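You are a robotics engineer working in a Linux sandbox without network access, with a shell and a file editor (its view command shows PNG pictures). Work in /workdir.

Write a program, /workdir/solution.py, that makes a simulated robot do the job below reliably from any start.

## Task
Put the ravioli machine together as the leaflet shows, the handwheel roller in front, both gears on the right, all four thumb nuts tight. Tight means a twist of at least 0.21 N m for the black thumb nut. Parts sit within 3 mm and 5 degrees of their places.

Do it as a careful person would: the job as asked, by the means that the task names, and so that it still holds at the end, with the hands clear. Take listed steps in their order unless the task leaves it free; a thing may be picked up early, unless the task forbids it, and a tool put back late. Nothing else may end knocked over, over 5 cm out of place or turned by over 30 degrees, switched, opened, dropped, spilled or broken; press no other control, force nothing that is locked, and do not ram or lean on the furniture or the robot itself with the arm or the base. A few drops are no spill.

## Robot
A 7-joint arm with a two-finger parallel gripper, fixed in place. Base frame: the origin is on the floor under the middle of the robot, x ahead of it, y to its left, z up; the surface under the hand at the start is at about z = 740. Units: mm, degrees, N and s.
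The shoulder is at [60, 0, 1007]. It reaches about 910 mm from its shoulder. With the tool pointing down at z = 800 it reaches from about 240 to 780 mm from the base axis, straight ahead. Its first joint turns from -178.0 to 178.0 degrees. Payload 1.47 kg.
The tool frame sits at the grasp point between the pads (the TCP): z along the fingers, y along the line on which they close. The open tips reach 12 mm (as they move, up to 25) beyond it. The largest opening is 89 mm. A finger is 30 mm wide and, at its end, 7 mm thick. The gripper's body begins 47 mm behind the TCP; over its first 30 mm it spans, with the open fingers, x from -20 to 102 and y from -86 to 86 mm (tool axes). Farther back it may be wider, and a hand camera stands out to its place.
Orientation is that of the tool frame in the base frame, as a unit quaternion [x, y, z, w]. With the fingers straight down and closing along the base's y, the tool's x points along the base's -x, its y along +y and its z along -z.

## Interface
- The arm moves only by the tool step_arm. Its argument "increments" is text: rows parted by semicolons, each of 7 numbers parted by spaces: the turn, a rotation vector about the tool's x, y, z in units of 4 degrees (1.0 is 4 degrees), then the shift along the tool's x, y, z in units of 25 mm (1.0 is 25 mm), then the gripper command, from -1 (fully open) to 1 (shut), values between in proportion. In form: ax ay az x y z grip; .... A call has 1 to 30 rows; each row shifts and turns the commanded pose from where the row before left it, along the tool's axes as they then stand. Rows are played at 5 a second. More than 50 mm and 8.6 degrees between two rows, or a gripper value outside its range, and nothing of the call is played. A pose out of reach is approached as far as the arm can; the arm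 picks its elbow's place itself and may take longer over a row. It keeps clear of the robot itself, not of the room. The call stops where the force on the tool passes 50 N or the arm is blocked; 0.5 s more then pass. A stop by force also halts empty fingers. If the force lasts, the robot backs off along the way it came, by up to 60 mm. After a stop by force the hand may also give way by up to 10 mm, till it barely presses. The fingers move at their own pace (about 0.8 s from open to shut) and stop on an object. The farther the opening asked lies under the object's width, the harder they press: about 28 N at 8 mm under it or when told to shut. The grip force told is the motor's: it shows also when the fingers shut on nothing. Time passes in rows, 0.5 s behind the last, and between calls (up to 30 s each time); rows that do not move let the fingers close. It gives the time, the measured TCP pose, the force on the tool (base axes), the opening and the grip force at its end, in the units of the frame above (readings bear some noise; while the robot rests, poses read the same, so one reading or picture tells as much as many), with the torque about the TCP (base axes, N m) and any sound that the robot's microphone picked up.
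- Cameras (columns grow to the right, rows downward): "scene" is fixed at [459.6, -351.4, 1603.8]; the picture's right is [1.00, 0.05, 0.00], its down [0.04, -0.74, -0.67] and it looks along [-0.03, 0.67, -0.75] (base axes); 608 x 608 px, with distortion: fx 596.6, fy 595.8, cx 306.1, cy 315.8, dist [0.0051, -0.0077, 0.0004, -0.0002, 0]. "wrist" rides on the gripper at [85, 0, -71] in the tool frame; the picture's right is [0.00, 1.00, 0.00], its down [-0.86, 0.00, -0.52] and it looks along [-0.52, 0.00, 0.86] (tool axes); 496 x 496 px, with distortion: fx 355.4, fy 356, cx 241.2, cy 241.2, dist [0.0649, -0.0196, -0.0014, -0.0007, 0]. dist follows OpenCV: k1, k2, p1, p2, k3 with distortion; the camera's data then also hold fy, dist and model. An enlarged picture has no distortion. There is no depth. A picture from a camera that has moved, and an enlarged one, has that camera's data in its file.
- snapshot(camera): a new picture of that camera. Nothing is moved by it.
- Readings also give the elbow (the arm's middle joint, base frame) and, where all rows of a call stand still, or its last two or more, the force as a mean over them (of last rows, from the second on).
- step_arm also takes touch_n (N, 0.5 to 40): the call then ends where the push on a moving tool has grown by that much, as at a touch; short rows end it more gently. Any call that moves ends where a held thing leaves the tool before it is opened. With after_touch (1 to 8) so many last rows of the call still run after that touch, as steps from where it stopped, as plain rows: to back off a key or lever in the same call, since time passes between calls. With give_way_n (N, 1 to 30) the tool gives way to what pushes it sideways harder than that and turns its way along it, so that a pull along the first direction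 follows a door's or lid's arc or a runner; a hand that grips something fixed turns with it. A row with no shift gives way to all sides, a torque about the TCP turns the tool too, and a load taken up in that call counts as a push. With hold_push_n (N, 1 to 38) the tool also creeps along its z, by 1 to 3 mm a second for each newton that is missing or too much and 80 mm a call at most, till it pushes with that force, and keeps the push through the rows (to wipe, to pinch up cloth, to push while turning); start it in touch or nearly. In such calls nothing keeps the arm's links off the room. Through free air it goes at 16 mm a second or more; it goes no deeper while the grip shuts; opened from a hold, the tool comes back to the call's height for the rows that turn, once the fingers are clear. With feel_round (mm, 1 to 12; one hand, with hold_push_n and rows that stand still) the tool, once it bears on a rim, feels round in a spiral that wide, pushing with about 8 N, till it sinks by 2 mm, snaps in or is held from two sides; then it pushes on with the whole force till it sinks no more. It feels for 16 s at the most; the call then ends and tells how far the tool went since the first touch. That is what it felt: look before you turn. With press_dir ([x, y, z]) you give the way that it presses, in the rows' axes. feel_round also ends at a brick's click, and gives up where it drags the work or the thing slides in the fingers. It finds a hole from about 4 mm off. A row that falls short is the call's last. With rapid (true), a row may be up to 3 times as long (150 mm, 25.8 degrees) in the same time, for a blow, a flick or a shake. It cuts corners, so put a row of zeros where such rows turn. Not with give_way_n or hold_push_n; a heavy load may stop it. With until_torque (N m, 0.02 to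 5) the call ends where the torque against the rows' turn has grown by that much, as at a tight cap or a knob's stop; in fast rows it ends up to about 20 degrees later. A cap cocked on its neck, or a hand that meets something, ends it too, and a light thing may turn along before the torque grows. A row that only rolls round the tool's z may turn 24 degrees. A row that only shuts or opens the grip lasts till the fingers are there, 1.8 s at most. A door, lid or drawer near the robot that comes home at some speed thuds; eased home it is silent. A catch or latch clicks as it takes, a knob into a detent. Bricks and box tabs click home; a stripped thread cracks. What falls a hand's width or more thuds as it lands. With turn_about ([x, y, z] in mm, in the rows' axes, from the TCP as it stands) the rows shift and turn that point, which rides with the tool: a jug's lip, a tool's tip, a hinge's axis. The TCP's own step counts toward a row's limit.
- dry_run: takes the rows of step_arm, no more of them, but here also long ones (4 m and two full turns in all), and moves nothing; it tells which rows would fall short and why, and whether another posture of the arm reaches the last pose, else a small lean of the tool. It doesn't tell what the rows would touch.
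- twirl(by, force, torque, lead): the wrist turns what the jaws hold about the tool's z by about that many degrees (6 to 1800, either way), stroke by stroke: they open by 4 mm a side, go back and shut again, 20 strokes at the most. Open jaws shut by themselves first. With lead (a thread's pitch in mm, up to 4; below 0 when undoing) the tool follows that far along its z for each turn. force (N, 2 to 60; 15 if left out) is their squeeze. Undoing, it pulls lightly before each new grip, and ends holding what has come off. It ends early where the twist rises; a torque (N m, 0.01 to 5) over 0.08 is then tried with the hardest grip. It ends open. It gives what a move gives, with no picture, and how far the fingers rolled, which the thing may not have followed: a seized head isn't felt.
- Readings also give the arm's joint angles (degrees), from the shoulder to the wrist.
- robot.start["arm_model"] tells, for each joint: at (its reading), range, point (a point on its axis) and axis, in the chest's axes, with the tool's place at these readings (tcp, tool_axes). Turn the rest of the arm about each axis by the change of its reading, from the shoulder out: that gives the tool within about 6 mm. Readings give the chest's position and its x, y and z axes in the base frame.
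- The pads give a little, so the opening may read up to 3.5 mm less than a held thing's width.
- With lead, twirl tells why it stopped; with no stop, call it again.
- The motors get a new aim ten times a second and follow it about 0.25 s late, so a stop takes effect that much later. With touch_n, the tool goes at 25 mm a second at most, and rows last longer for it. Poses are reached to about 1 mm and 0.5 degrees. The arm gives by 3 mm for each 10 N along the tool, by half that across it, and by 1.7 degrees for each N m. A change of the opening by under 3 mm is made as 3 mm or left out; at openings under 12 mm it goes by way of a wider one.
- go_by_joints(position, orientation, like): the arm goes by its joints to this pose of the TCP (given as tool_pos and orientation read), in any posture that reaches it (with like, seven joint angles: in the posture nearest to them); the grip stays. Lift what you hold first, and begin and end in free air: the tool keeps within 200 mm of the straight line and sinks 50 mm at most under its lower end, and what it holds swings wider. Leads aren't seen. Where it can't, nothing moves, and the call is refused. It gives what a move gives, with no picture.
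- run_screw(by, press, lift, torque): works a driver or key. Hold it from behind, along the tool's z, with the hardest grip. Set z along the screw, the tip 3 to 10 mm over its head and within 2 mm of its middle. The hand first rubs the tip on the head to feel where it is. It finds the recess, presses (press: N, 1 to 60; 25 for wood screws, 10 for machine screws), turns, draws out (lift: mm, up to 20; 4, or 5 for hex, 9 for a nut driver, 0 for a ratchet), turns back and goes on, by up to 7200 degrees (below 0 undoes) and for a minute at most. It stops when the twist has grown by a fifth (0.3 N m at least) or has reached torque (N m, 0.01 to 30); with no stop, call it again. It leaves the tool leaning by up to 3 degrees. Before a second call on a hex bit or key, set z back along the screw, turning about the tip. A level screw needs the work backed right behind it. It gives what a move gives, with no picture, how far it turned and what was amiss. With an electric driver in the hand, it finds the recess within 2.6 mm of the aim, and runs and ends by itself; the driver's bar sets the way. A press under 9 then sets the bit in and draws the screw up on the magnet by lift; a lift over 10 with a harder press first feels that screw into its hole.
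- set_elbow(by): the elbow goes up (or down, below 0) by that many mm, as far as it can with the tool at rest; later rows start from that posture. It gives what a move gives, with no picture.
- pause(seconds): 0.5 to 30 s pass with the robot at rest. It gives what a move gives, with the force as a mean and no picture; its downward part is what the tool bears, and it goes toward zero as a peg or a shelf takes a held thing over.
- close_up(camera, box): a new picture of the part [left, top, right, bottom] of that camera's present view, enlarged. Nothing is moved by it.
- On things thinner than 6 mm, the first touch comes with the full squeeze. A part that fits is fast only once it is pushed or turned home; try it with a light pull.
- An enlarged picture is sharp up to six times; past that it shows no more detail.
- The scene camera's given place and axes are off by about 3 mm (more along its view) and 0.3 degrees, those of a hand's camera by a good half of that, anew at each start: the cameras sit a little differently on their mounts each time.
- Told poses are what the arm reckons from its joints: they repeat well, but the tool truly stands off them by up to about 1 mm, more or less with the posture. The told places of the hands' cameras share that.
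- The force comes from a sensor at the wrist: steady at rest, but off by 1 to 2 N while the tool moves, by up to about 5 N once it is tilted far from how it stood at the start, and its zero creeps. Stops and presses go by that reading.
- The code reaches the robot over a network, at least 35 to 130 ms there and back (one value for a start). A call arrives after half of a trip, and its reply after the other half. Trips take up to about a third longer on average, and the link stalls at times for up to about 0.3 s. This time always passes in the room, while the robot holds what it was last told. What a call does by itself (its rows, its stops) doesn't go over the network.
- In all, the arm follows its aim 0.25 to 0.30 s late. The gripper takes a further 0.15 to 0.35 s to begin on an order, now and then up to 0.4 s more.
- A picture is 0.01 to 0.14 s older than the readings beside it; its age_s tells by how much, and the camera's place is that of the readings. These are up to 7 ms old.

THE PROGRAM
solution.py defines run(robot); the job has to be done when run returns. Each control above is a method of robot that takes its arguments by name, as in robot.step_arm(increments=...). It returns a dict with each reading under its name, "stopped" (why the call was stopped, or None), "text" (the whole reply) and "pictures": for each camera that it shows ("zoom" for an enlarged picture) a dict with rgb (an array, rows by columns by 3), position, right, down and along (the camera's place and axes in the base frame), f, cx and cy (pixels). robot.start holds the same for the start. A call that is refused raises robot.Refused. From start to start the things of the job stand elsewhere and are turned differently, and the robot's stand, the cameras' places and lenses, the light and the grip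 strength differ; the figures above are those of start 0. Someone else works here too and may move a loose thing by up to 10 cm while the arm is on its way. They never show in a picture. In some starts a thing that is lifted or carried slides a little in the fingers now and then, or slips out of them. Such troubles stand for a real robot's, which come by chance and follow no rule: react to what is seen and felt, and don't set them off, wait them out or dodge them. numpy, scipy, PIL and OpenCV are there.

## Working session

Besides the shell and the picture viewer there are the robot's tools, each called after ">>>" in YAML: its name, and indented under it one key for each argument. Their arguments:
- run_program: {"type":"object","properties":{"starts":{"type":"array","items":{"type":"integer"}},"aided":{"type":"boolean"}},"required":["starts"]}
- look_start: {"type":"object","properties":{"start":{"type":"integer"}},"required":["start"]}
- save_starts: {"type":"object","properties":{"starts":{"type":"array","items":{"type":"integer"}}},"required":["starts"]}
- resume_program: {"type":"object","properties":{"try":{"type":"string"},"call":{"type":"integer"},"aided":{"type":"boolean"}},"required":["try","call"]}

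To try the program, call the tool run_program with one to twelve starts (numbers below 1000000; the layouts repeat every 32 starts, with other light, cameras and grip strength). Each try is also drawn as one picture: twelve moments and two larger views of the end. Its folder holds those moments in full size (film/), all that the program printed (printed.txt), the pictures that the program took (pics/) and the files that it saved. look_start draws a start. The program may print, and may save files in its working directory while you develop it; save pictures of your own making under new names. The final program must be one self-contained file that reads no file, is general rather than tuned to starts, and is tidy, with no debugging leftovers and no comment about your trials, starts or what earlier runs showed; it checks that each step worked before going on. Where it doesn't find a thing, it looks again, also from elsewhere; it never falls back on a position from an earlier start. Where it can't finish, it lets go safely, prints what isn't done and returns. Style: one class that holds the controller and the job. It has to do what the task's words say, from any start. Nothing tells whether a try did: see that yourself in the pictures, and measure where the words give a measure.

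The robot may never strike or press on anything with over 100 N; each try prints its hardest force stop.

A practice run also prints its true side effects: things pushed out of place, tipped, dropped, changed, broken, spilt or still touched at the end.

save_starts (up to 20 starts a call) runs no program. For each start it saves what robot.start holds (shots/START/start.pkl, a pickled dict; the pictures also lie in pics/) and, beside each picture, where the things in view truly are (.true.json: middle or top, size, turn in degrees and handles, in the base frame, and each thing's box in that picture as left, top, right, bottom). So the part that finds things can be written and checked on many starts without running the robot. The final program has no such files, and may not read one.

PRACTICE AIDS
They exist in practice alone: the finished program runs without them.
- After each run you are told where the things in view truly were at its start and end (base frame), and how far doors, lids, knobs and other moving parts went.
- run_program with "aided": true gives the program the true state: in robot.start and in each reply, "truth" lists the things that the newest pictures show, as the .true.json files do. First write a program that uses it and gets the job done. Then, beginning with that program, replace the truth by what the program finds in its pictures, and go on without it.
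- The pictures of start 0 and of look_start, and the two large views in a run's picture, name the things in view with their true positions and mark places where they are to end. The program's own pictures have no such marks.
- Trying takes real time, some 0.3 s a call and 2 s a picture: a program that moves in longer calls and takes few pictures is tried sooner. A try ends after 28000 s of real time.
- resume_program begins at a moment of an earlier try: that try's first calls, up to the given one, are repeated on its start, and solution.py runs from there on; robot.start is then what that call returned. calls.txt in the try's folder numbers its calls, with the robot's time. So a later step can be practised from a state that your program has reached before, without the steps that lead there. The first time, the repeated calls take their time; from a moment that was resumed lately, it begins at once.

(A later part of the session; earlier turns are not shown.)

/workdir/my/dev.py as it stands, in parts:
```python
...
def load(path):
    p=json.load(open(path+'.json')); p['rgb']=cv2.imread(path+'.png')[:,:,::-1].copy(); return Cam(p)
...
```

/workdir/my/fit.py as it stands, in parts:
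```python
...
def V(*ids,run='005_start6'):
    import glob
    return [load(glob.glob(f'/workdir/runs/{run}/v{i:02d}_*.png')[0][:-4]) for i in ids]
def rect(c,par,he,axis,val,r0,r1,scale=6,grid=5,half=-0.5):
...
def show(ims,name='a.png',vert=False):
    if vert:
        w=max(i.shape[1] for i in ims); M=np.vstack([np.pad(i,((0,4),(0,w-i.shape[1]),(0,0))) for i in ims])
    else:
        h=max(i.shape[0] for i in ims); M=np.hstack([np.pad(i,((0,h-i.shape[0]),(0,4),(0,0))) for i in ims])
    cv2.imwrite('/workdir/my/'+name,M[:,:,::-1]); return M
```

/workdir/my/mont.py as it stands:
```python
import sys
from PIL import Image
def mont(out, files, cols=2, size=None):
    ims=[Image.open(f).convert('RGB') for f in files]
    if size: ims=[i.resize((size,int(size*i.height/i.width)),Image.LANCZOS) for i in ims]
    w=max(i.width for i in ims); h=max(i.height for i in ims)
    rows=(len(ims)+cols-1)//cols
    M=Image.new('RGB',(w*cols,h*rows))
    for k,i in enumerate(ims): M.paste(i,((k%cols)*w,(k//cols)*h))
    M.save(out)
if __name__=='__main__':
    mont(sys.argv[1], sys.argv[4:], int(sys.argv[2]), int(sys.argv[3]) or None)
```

>>> run_program:
  starts: [3]
  aided: true

```text
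start 3: the program ran to its end; ended at 63 s after 57 calls; force stops 0; side effects: none; picture: runs/007_start3/film.png
truly, at the start (base frame, mm): white lower bearing middle [145.0, 779.0, 751.0], turned -20.0 degrees; blue upper bearing middle [177.0, 470.0, 751.0], turned 124.0 degrees; white lower bearing middle [360.0, 541.0, 751.0], turned -148.0 degrees; blue upper bearing middle [53.0, 710.0, 751.0], turned 129.0 degrees; white lower bearing middle [212.0, 540.0, 751.0], turned -75.0 degrees; blue upper bearing middle [136.0, 527.0, 751.0], turned -145.0 degrees; white lower bearing middle [0.0, 512.0, 751.0], turned -174.0 degrees; blue upper bearing middle [217.0, 416.0, 751.0], turned -145.0 degrees; handwheel roller middle [220.0, 630.0, 776.0], turned -45.0 degrees; plain roller middle [287.0, 676.0, 776.0], turned -45.0 degrees; catch pan middle [587.0, 30.0, 750.0], turned -50.0 degrees; yellow finger guard middle [597.0, 173.0, 771.0], turned -45.0 degrees; clamp bar middle [431.0, 198.0, 754.0], turned -60.0 degrees; yellow finger guard middle [626.0, 202.0, 771.0], turned -45.0 degrees; clamp bar middle [464.0, 135.0, 754.0], turned -45.0 degrees; filling hopper middle [629.0, 285.0, 772.0], turned -42.0 degrees
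truly, at the end (base frame, mm): white lower bearing middle [145.0, 779.0, 751.0], turned -20.0 degrees; blue upper bearing middle [177.0, 470.0, 751.0], turned 124.0 degrees; blue upper bearing middle [53.0, 710.0, 751.0], turned 129.0 degrees; white lower bearing middle [212.0, 540.0, 751.0], turned -75.0 degrees; blue upper bearing middle [136.0, 527.0, 751.0], turned -145.0 degrees; white lower bearing middle [0.0, 512.0, 751.0], turned -174.0 degrees; blue upper bearing middle [217.0, 416.0, 751.0], turned -145.0 degrees; handwheel roller middle [220.0, 630.0, 776.0], turned -45.0 degrees; plain roller middle [287.0, 676.0, 776.0], turned -45.0 degrees; catch pan middle [587.0, 30.0, 750.0], turned -50.0 degrees; yellow finger guard middle [597.0, 173.0, 771.0], turned -45.0 degrees; clamp bar middle [431.0, 198.0, 754.0], turned -60.0 degrees; yellow finger guard middle [626.0, 202.0, 771.0], turned -45.0 degrees; clamp bar middle [464.0, 135.0, 754.0], turned -45.0 degrees; filling hopper middle [629.0, 285.0, 772.0], turned -42.0 degrees; black thumb nut middle [187.0, 324.0, 749.0], turned -58.0 degrees
3.6 (array([-0.1,  0.8, -0.3]), array([-0.06,  0.16, -0.05])) (array([-0.2,  0. , -0.3]), array([-0.06,  0.16, -0.05])) [  2.36  -4.95   0.   110.93 -38.58  76.92 -80.81] [4.9, -5.0, -2.4, 111.0, -38.6, 76.8, -80.7]
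-1 88.8 6.4 0.1
-1 88.8 7.7 0.2
-0.2 52.8 9.3 0.0
-0.2 52.8 10.5 0.0
0.4 26.8 11.9 0.0
0.4 26.8 13.2 0.0
1 0.0 14.8 22.3
1 0.0 16.1 22.7
2.599999999999998 (array([0.2, 0. , 0. ]), array([ 0.02, -0.07,  0.25])) (array([-0.1, -0.2,  0. ]), array([ 0.03, -0.14,  0.1 ])) [  2.35  -4.99   0.   110.97 -38.51  76.91   9.17] [2.1, -4.9, 0.2, 110.8, -38.4, 77.0, 9.3]
-1 88.8 22.6 0.0
-1 88.8 23.9 0.0
1 0.0 25.8 22.6
1 0.0 27.1 22.8
3.700000000000003 (array([ 0.2, -0.3, -0.1]), array([-0.13,  0.14,  0.1 ])) (array([ 0.1, -0.2, -0.1]), array([-0.13,  0.14,  0.1 ])) [  2.37  -4.96   0.   110.98 -38.58  76.83 189.22] [-91.4, -40.3, 72.6, 113.2, 4.2, 65.3, 157.4]
-1 88.8 34.7 0.0
-1 88.8 35.9 0.1
1 0.0 37.9 20.4
1 0.0 39.1 20.8
-0.8 80.0 42.5 0.1
-0.6 70.8 43.7 0.1
-0.4 62.0 45.0 0.2
-0.2 52.8 46.2 0.1
0 44.0 47.5 0.1
0.2 36.0 48.9 0.0
0.4 26.8 50.1 0.1
0.6 18.0 51.4 0.0
0.7 12.8 52.4 0.1
0.8 8.0 53.9 0.0
0.9 4.0 55.3 0.1
1 0.0 56.5 23.1
0.9 4.0 57.7 0.0
0.8 8.0 59.0 0.1
0.7 12.8 60.0 0.0
0.6 18.0 61.2 0.1
0.4 26.8 62.5 0.0
```

```bash
cd /workdir/my && ls ../runs/007_start3/*.png | tr '\n' ' ' && cat > t1.py <<'EOF'
from fit import *
import glob
def tv(i):
    f=glob.glob(f'/workdir/runs/007_start3/v{i:02d}_*.png')[0][:-4]; c=load(f); j=json.load(open(f+'.json'))
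    R=np.array(j['tool_R']); p=np.array(j['tool_pos'])
    c.pos=R.T@(c.pos-p); c.R=c.R@R; return c
if __name__=='__main__':
    I=dict(x=0,y=0,z=0,yaw=0); he=np.zeros(6)
    show([rect(tv(0),I,he,0,0,(-110,110),(-280,40),3.2,20),rect(tv(9),I,he,1,0,(-110,130),(-280,40),3.2,20)])
    A=show([rect(tv(i),I,he,0,-15,(-95,95),(-100,35),3.9,10) for i in (1,3)])
    B=show([rect(tv(i),I,he,0,-15,(-95,95),(-100,35),3.9,10) for i in (5,7)])
    show([A,B],'b.png',True)
EOF
python3 t1.py
```

```text
../runs/007_start3/film.png ../runs/007_start3/v00_all.png ../runs/007_start3/v01_fing.png ../runs/007_start3/v02_wrist.png ../runs/007_start3/v03_fing.png ../runs/007_start3/v04_wrist.png ../runs/007_start3/v05_fing.png ../runs/007_start3/v06_wrist.png ../runs/007_start3/v07_fing.png ../runs/007_start3/v08_wrist.png ../runs/007_start3/v09_all.png ../runs/007_start3/v10_fing.png ../runs/007_start3/v11_fing.png ../runs/007_start3/v12_all.png ../runs/007_start3/v13_fing.png ../runs/007_start3/v14_fing.png 
```

View /workdir/my/a.png

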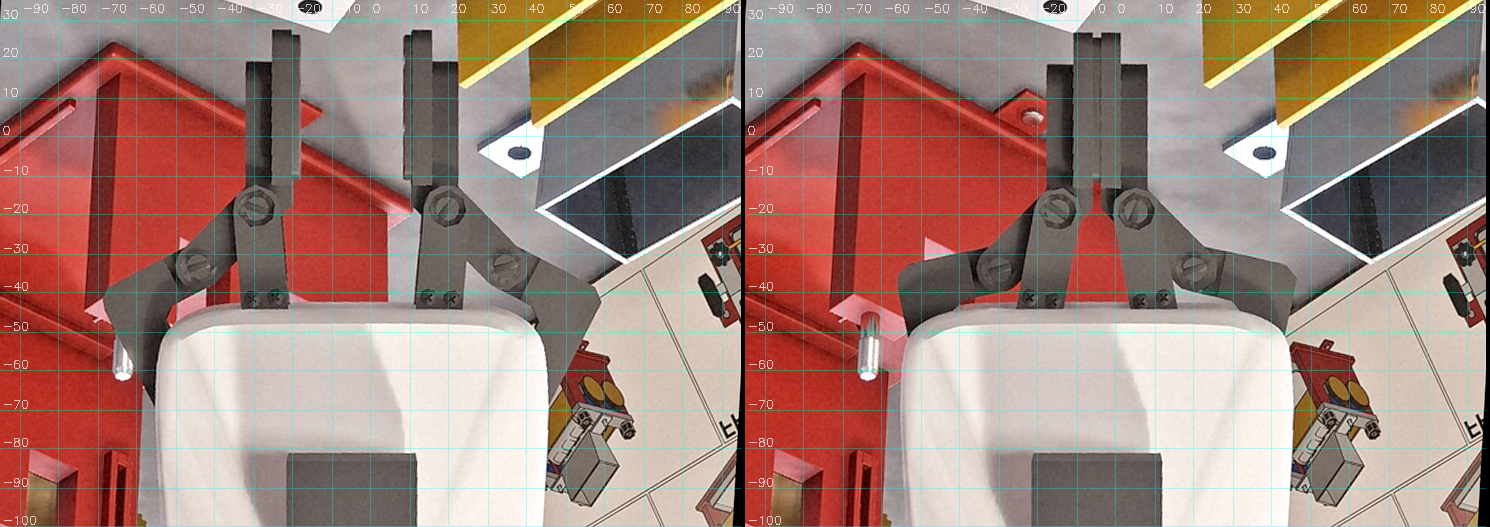

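View /workdir/my/b.png

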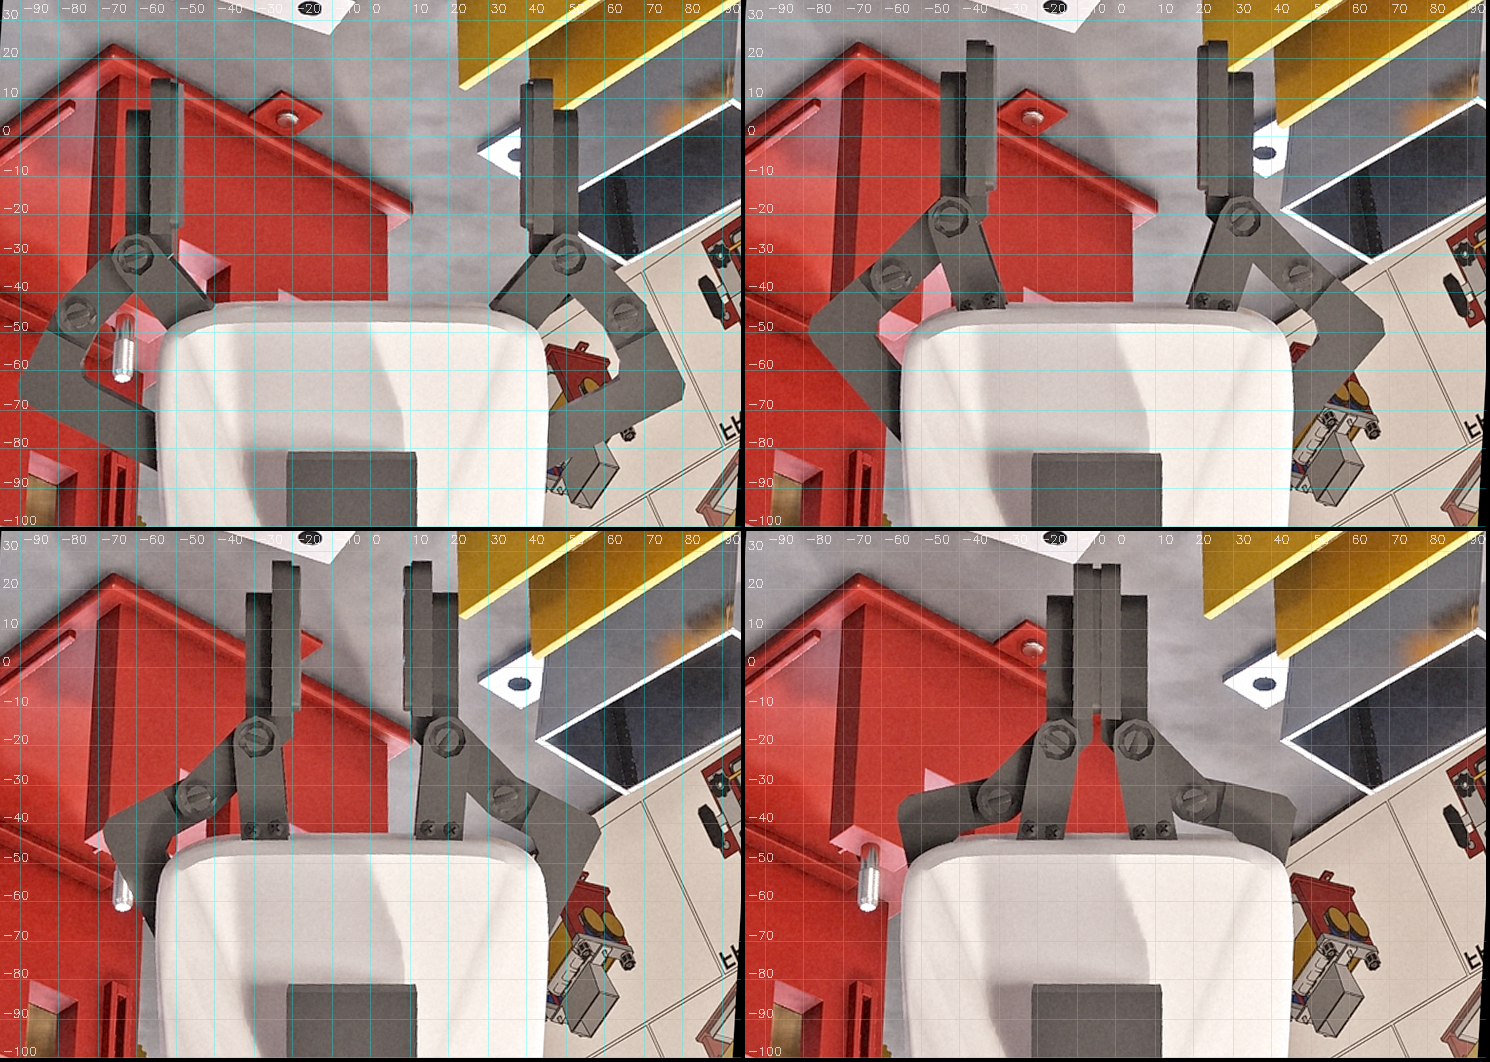

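```bash
cd /workdir/my && cat > t2.py <<'EOF'
from t1 import *
I=dict(x=0,y=0,z=0,yaw=0); he=np.zeros(6)
ims=[rect(tv(0),I,he,0,0,(-100,100),(-280,40),2.6,20),rect(tv(9),I,he,1,0,(-90,120),(-280,40),2.6,20),rect(tv(12),I,he,1,0,(-70,120),(-280,40),2.6,20)]
A=show(ims)
B=show([rect(tv(i),I,he,1,0,(-60,125),(-135,35),4,10) for i in (11,13)])
show([A,B],'a.png',True)
EOF
python3 t2.py; python3 mont.py b.png 2 0 ../runs/007_start3/v0[2468]_wrist.png
```

```text
(no output)
```

View /workdir/my/a.png

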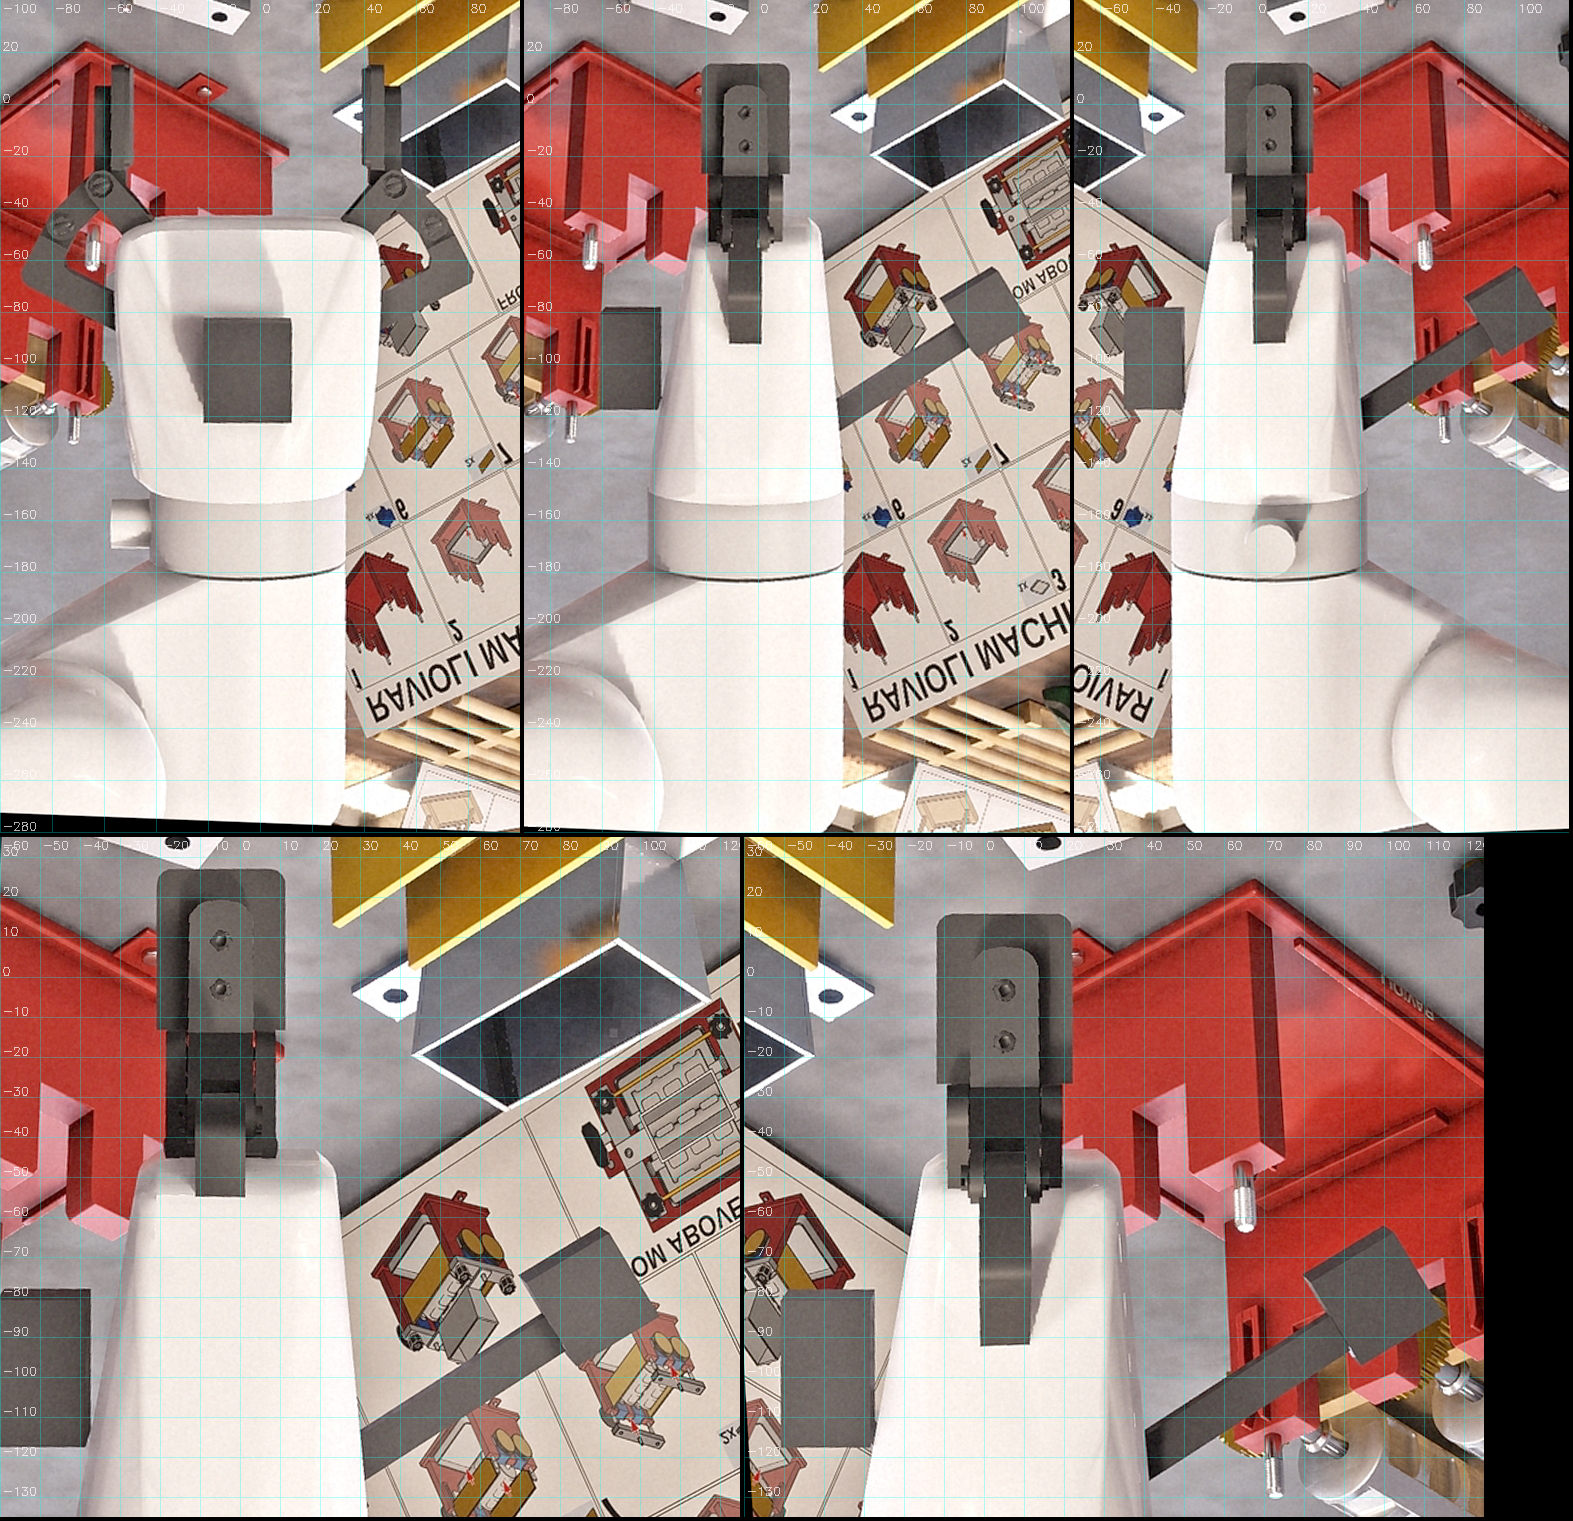

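View /workdir/my/b.png

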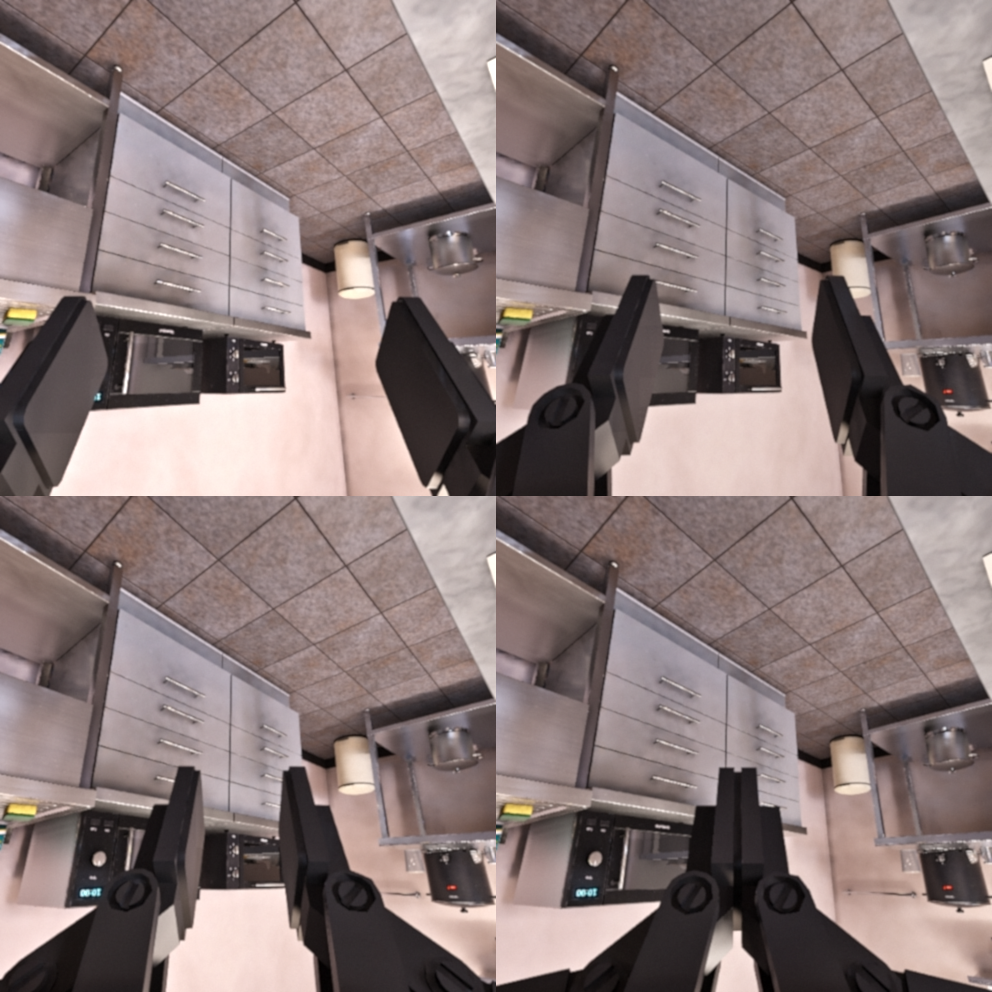

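```bash
cd /workdir/my && cat > t2.py <<'EOF'
from fit import *
_,he=pickle.load(open('frame2.pkl','rb'))
w=pickle.load(open('white.pkl','rb')); c12,c13=V(12,13)
A=[rect(c12,w,he,0,-12.5,(-19,19),(-2,25),11,2),rect(c13,w,he,1,-16.5,(-15,15),(-2,25),11,2)]
n=dict(x=341.5,y=53,z=740,yaw=-85); c36=V(36)[0]
A.append(rect(c36,n,he,2,19,(-18,18),(-18,18),10,2))
n2=dict(n,yaw=np.degrees(np.arctan2(c36.R[0,1],c36.R[0,0])))
A.append(rect(c36,n2,he,1,-13,(-18,18),(-8,25),10,2))
g=pickle.load(open('guard.pkl','rb')); c26,c27,c28=V(26,27,28)
B=[rect(c26,g,he,2,20,(-80,80),(-20,60),4.5,10),rect(c28,g,he,1,-2,(-82,82),(-10,60),4.5,5)]
h=pickle.load(open('hopper.pkl','rb')); c23,c24=V(23,24)
p=pickle.load(open('pan.pkl','rb')); c32,c33=V(32,33)
C=[rect(c23,h,he,2,64.5,(20,65),(-35,35),6,5),rect(c32,p,he,2,19.5,(20,75),(30,85),7,5),rect(c28,g,he,1,-10,(-60,60),(-10,40),5.5,5)]
show([show(A),show(B),show(C)],vert=True)
EOF
python3 t2.py
```

```text
(no output)
```

View /workdir/my/a.png

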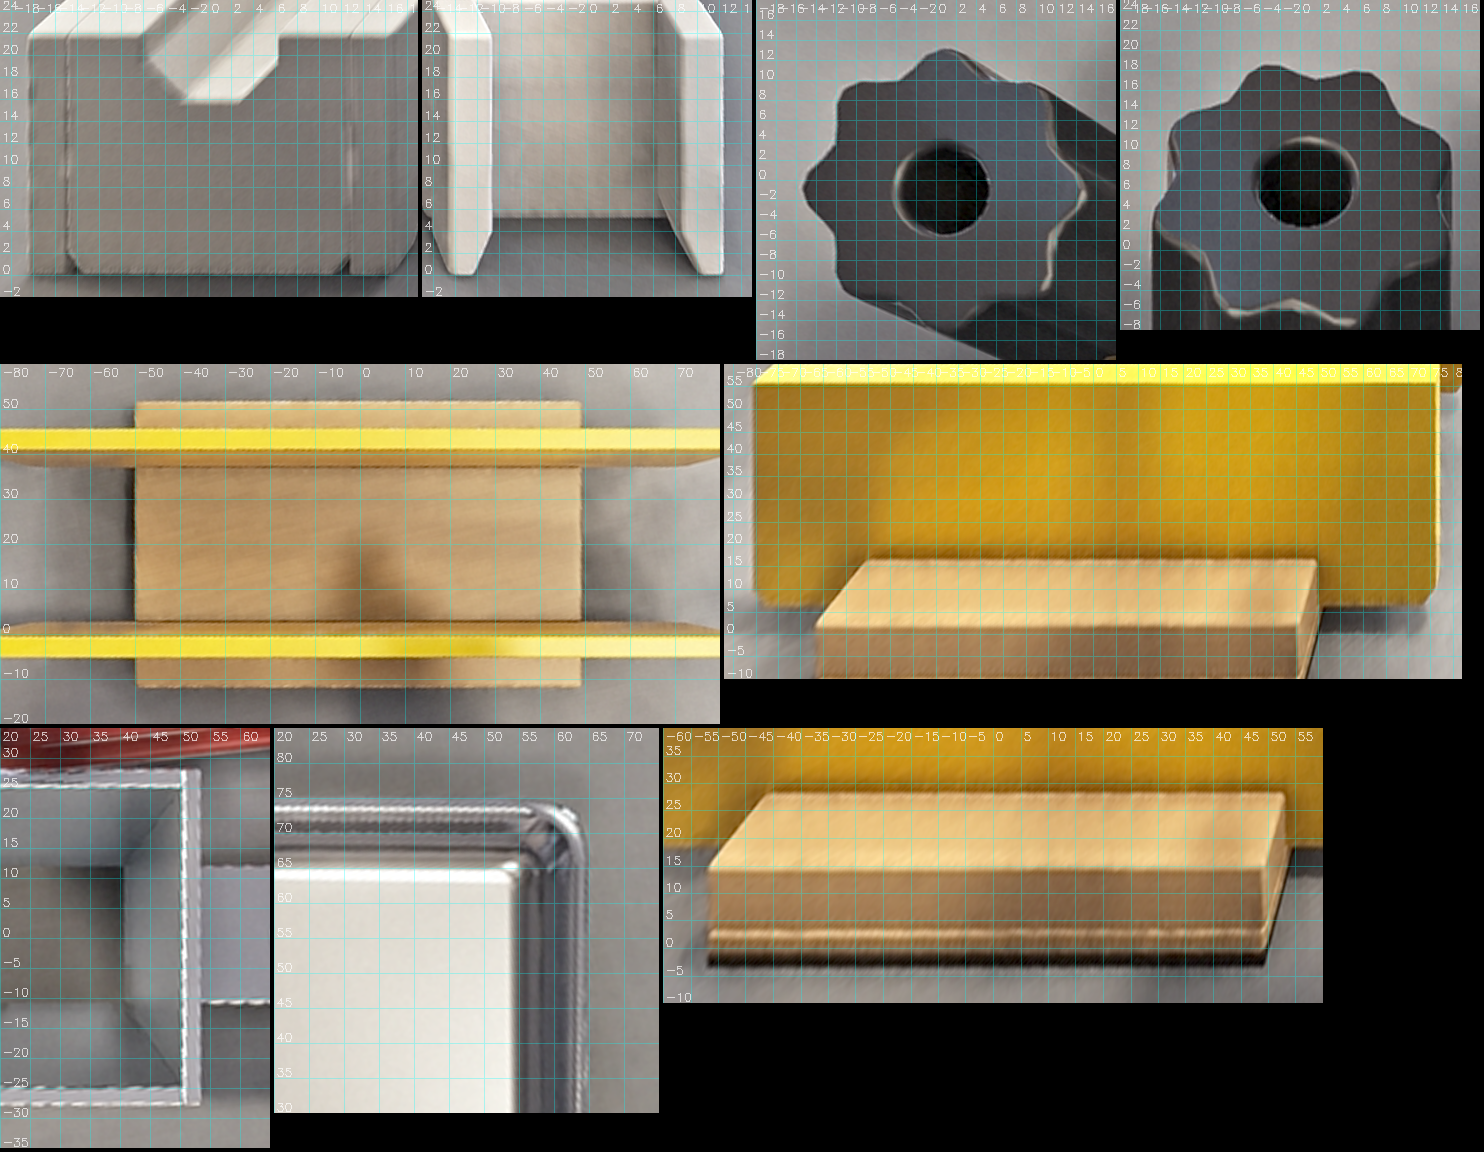

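```bash
cd /workdir; ls; ls my runs shots; cat my/dev.py
```

```text
my
pics
runs
shots
solution.py
start0
my:
__pycache__
a.png
b.png
bar.pkl
bar.png
blue.pkl
blue.png
c.png
d.png
dev.py
f_frame.py
f_parts.py
fit.py
frame.pkl
frame2.pkl
guard.pkl
guard.png
hopper.pkl
hopper.png
mont.py
pan.pkl
pan.png
sc0.png
sc1.png
sc2.png
sc3.png
t1.py
t2.py
white.pkl
white.png

runs:
002_start2
004_start6
005_start6
006_start3
007_start3

shots:
0
1
10
11
12
13
14
15
2
3
32
33
34
35
4
5
6
7
8
9
import numpy as np, json, cv2, pickle
from scipy.spatial.transform import Rotation as Rot
np.set_printoptions(precision=2,suppress=True,linewidth=200)
def unit(v): v=np.asarray(v,float); return v/np.linalg.norm(v)
def rz(d): return Rot.from_euler('z',d,degrees=True).as_matrix()
def ry(d): return Rot.from_euler('y',d,degrees=True).as_matrix()
def rx(d): return Rot.from_euler('x',d,degrees=True).as_matrix()
def down(yaw, pitch=0, roll=0):
    "tool x points along yaw; pitch>0 tips the fingers toward tool +x"
    return rz(yaw)@np.diag([1.,-1,-1])@ry(pitch)@rx(roll)
CAM=np.array([85.,0,-71]); CAMZ=unit([-0.516,0,0.8565])
class Cam:
    def __init__(s,p):
        s.pos=np.array(p['position'],float)
        R=np.array([p['right'],p['down'],p['along']],float)
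        u,_,v=np.linalg.svd(R); s.R=u@v
        s.f=p['f']; s.fy=p.get('fy',p['f']); s.cx=p['cx']; s.cy=p['cy']; s.dist=np.array(p.get('dist',[0]*5),float)
        s.rgb=p.get('rgb')
    def proj(s,P):
        q=(np.asarray(P,float)-s.pos)@s.R.T
        x=q[...,0]/q[...,2]; y=q[...,1]/q[...,2]
        k1,k2,p1,p2,k3=s.dist; r2=x*x+y*y; g=1+k1*r2+k2*r2*r2+k3*r2**3
        xd=x*g+2*p1*x*y+p2*(r2+2*x*x); yd=y*g+p1*(r2+2*y*y)+2*p2*x*y
        return np.stack([s.f*xd+s.cx,s.fy*yd+s.cy],-1)
    def ray(s,uv):
        uv=np.asarray(uv,float).reshape(-1,1,2)
        K=np.array([[s.f,0,s.cx],[0,s.fy,s.cy],[0,0,1]])
        n=cv2.undistortPoints(uv,K,s.dist).reshape(-1,2)
        d=np.c_[n,np.ones(len(n))]@s.R
        return d/np.linalg.norm(d,axis=1,keepdims=True)
    def hit(s,uv,z):
        d=s.ray(uv); return s.pos+d*((z-s.pos[2])/d[:,2:3])
def load(path):
    p=json.load(open(path+'.json')); p['rgb']=cv2.imread(path+'.png')[:,:,::-1].copy(); return Cam(p)
class Arm:
    def __init__(s,robot):
        s.robot=robot; s.g=-1.0; s.take(robot.start)
    def take(s,r):
        s.r=r
        if 'tool_pos' in r:
            s.st=r
            s.p=np.array(r['tool_pos'],float); s.R=Rot.from_quat(r['orientation']).as_matrix()
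        return r
    def rows(s,p,R,step=40,turn=8,p0=None,R0=None):
        p0=s.p if p0 is None else p0; R0=s.R if R0 is None else R0
        w=Rot.from_matrix(R0.T@R).as_rotvec(); d=np.asarray(p,float)-p0
        n=max(1,int(np.ceil(max(np.linalg.norm(d)/step,np.degrees(np.linalg.norm(w))/turn))))
        out=[]
        for i in range(n):
            Ri=R0@Rot.from_rotvec(w*i/n).as_matrix()
            out.append(list(np.degrees(w)/n/4)+list(Ri.T@d/n/25)+[s.g])
        return out
    def play(s,rows,**kw):
        for i in range(0,len(rows),30):
            txt='; '.join(' '.join('%.5f'%v for v in r) for r in rows[i:i+30])
            r=s.take(s.robot.step_arm(increments=txt,**kw))
            if r['stopped']: print('STOP',r['stopped']); break
        return r
    def move(s,p,R=None,step=40,turn=8,still=0,**kw):
        R=s.R if R is None else R
        r=s.play(s.rows(p,R,step,turn)+[[0]*6+[s.g]]*still,**kw)
        s.err=(s.p-p, np.degrees(Rot.from_matrix(R.T@s.R).as_rotvec()))
        return r
    def grip(s,g,n=1):
        s.g=g; return s.play([[0]*6+[g]]*n)
    def joints(s,p,R,**kw):
        return s.take(s.robot.go_by_joints(position=list(map(float,p)),orientation=Rot.from_matrix(R).as_quat().tolist(),**kw))
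    def snap(s,cam='wrist'):
        r=s.take(s.robot.snapshot(camera=cam)); return Cam(r['pictures'][cam])
    def zoom(s,box,cam='wrist'):
        r=s.take(s.robot.close_up(camera=cam,box=[int(b) for b in box])); return Cam(r['pictures']['zoom'])
    def aim(s,target,dist,R):
        "tool position that puts target on the wrist camera's axis"
        return np.asarray(target,float)-R@CAMZ*dist-R@CAM
def rodr(w): return cv2.Rodrigues(np.asarray(w,float))[0]
def logr(R): return Rot.from_matrix(R).as_rotvec()
class Kin:
    def __init__(s,start):
        m=start['arm_model']; A=np.array(start['chest axes']).T; o=np.array(start['chest position'])
        s.at=np.array(m['at']); s.rng=np.array(m['range']); s.pt=np.array(m['point'])@A.T+o
        s.ax=np.array(m['axis'])@A.T; s.ax/=np.linalg.norm(s.ax,axis=1,keepdims=True)
        s.p0=np.array(start['tool_pos']); s.R0=Rot.from_quat(start['orientation']).as_matrix()
    def fk(s,q):
        R=np.eye(3); t=np.zeros(3); P=[];A=[]
        for i in range(7):
            P.append(R@s.pt[i]+t); A.append(R@s.ax[i])
            Ri=rodr(s.ax[i]*np.radians(q[i]-s.at[i])); t=t+R@(s.pt[i]-Ri@s.pt[i]); R=R@Ri
        return R@s.p0+t,R@s.R0,np.array(P),np.array(A)
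    def ik(s,p,R,q=None):
        if q is None:
            az=np.degrees(np.arctan2(p[1]-s.pt[0,1],p[0]-s.pt[0,0])); yaw=np.degrees(np.arctan2(R[1,1],R[0,1]))+90
            q=[az,20,0,95,0,60,(az-yaw+180)%360-180]
        q=np.array(q,float); fr=[0,1,3,4,5,6]; q[2]=0
        for it in range(60):
            pp,RR,P,A=s.fk(q); e=np.r_[p-pp,logr(R@RR.T)*300]
            if np.abs(e).max()<0.05: return q
            J=np.hstack([np.cross(A,pp-P),A*300]).T[:,fr]
            d=np.degrees(np.linalg.solve(J.T@J+50*np.eye(6),J.T@e)); q[fr]+=d*min(1,20/np.abs(d).max())
        return None
def goto(a,p,R,step=40,turn=8,still=2):
    "rows along the joint-space line"
    k=Kin(a.robot.start); q0=k.ik(a.p,a.R,a.st['joint angles']); q1=k.ik(np.asarray(p,float),R)
    assert q1 is not None,'no ik'
    n=int(np.ceil(max(np.abs(q1-q0).max()/turn*1.3,np.linalg.norm(p-a.p)/step*1.2,1)))
    rows=[];pp,RR=a.p,a.R
    for i in range(1,n+1):
        p2,R2,_,_=k.fk(q0+(q1-q0)*i/n)
        if i==n: p2,R2=np.asarray(p,float),R
        rows+=a.rows(p2,R2,48,8.4,pp,RR); pp,RR=p2,R2
    r=a.play(rows+[[0]*6+[a.g]]*still)
    a.err=(a.p-p, np.degrees(logr(R.T@a.R))); a.q=q1
    return r
def keep(a,c,name,key='zoom'):
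    cv2.imwrite(name+'.png',c.rgb[:,:,::-1])
    pic={k:(np.asarray(v).tolist()) for k,v in a.r['pictures'][key].items() if k!='rgb'}
    pic.update(tool_pos=a.p.tolist(),tool_R=a.R.tolist(),opening=a.st['opening'])
    json.dump(pic,open(name+'.json','w'))

def jgo(a,p,R,still=2):
    k=Kin(a.robot.start); q1=k.ik(np.asarray(p,float),R); assert q1 is not None,'no ik'
    t=a.st['time_s']; r=a.joints(p,R,like=[float(v) for v in q1]); a.dt=r['time_s']-t; a.q=q1
    a.err0=(a.p-p, np.degrees(logr(R.T@a.R)))
    if still: r=a.play([[0]*6+[a.g]]*still)
    a.err=(a.p-p, np.degrees(logr(R.T@a.R))); return r
```

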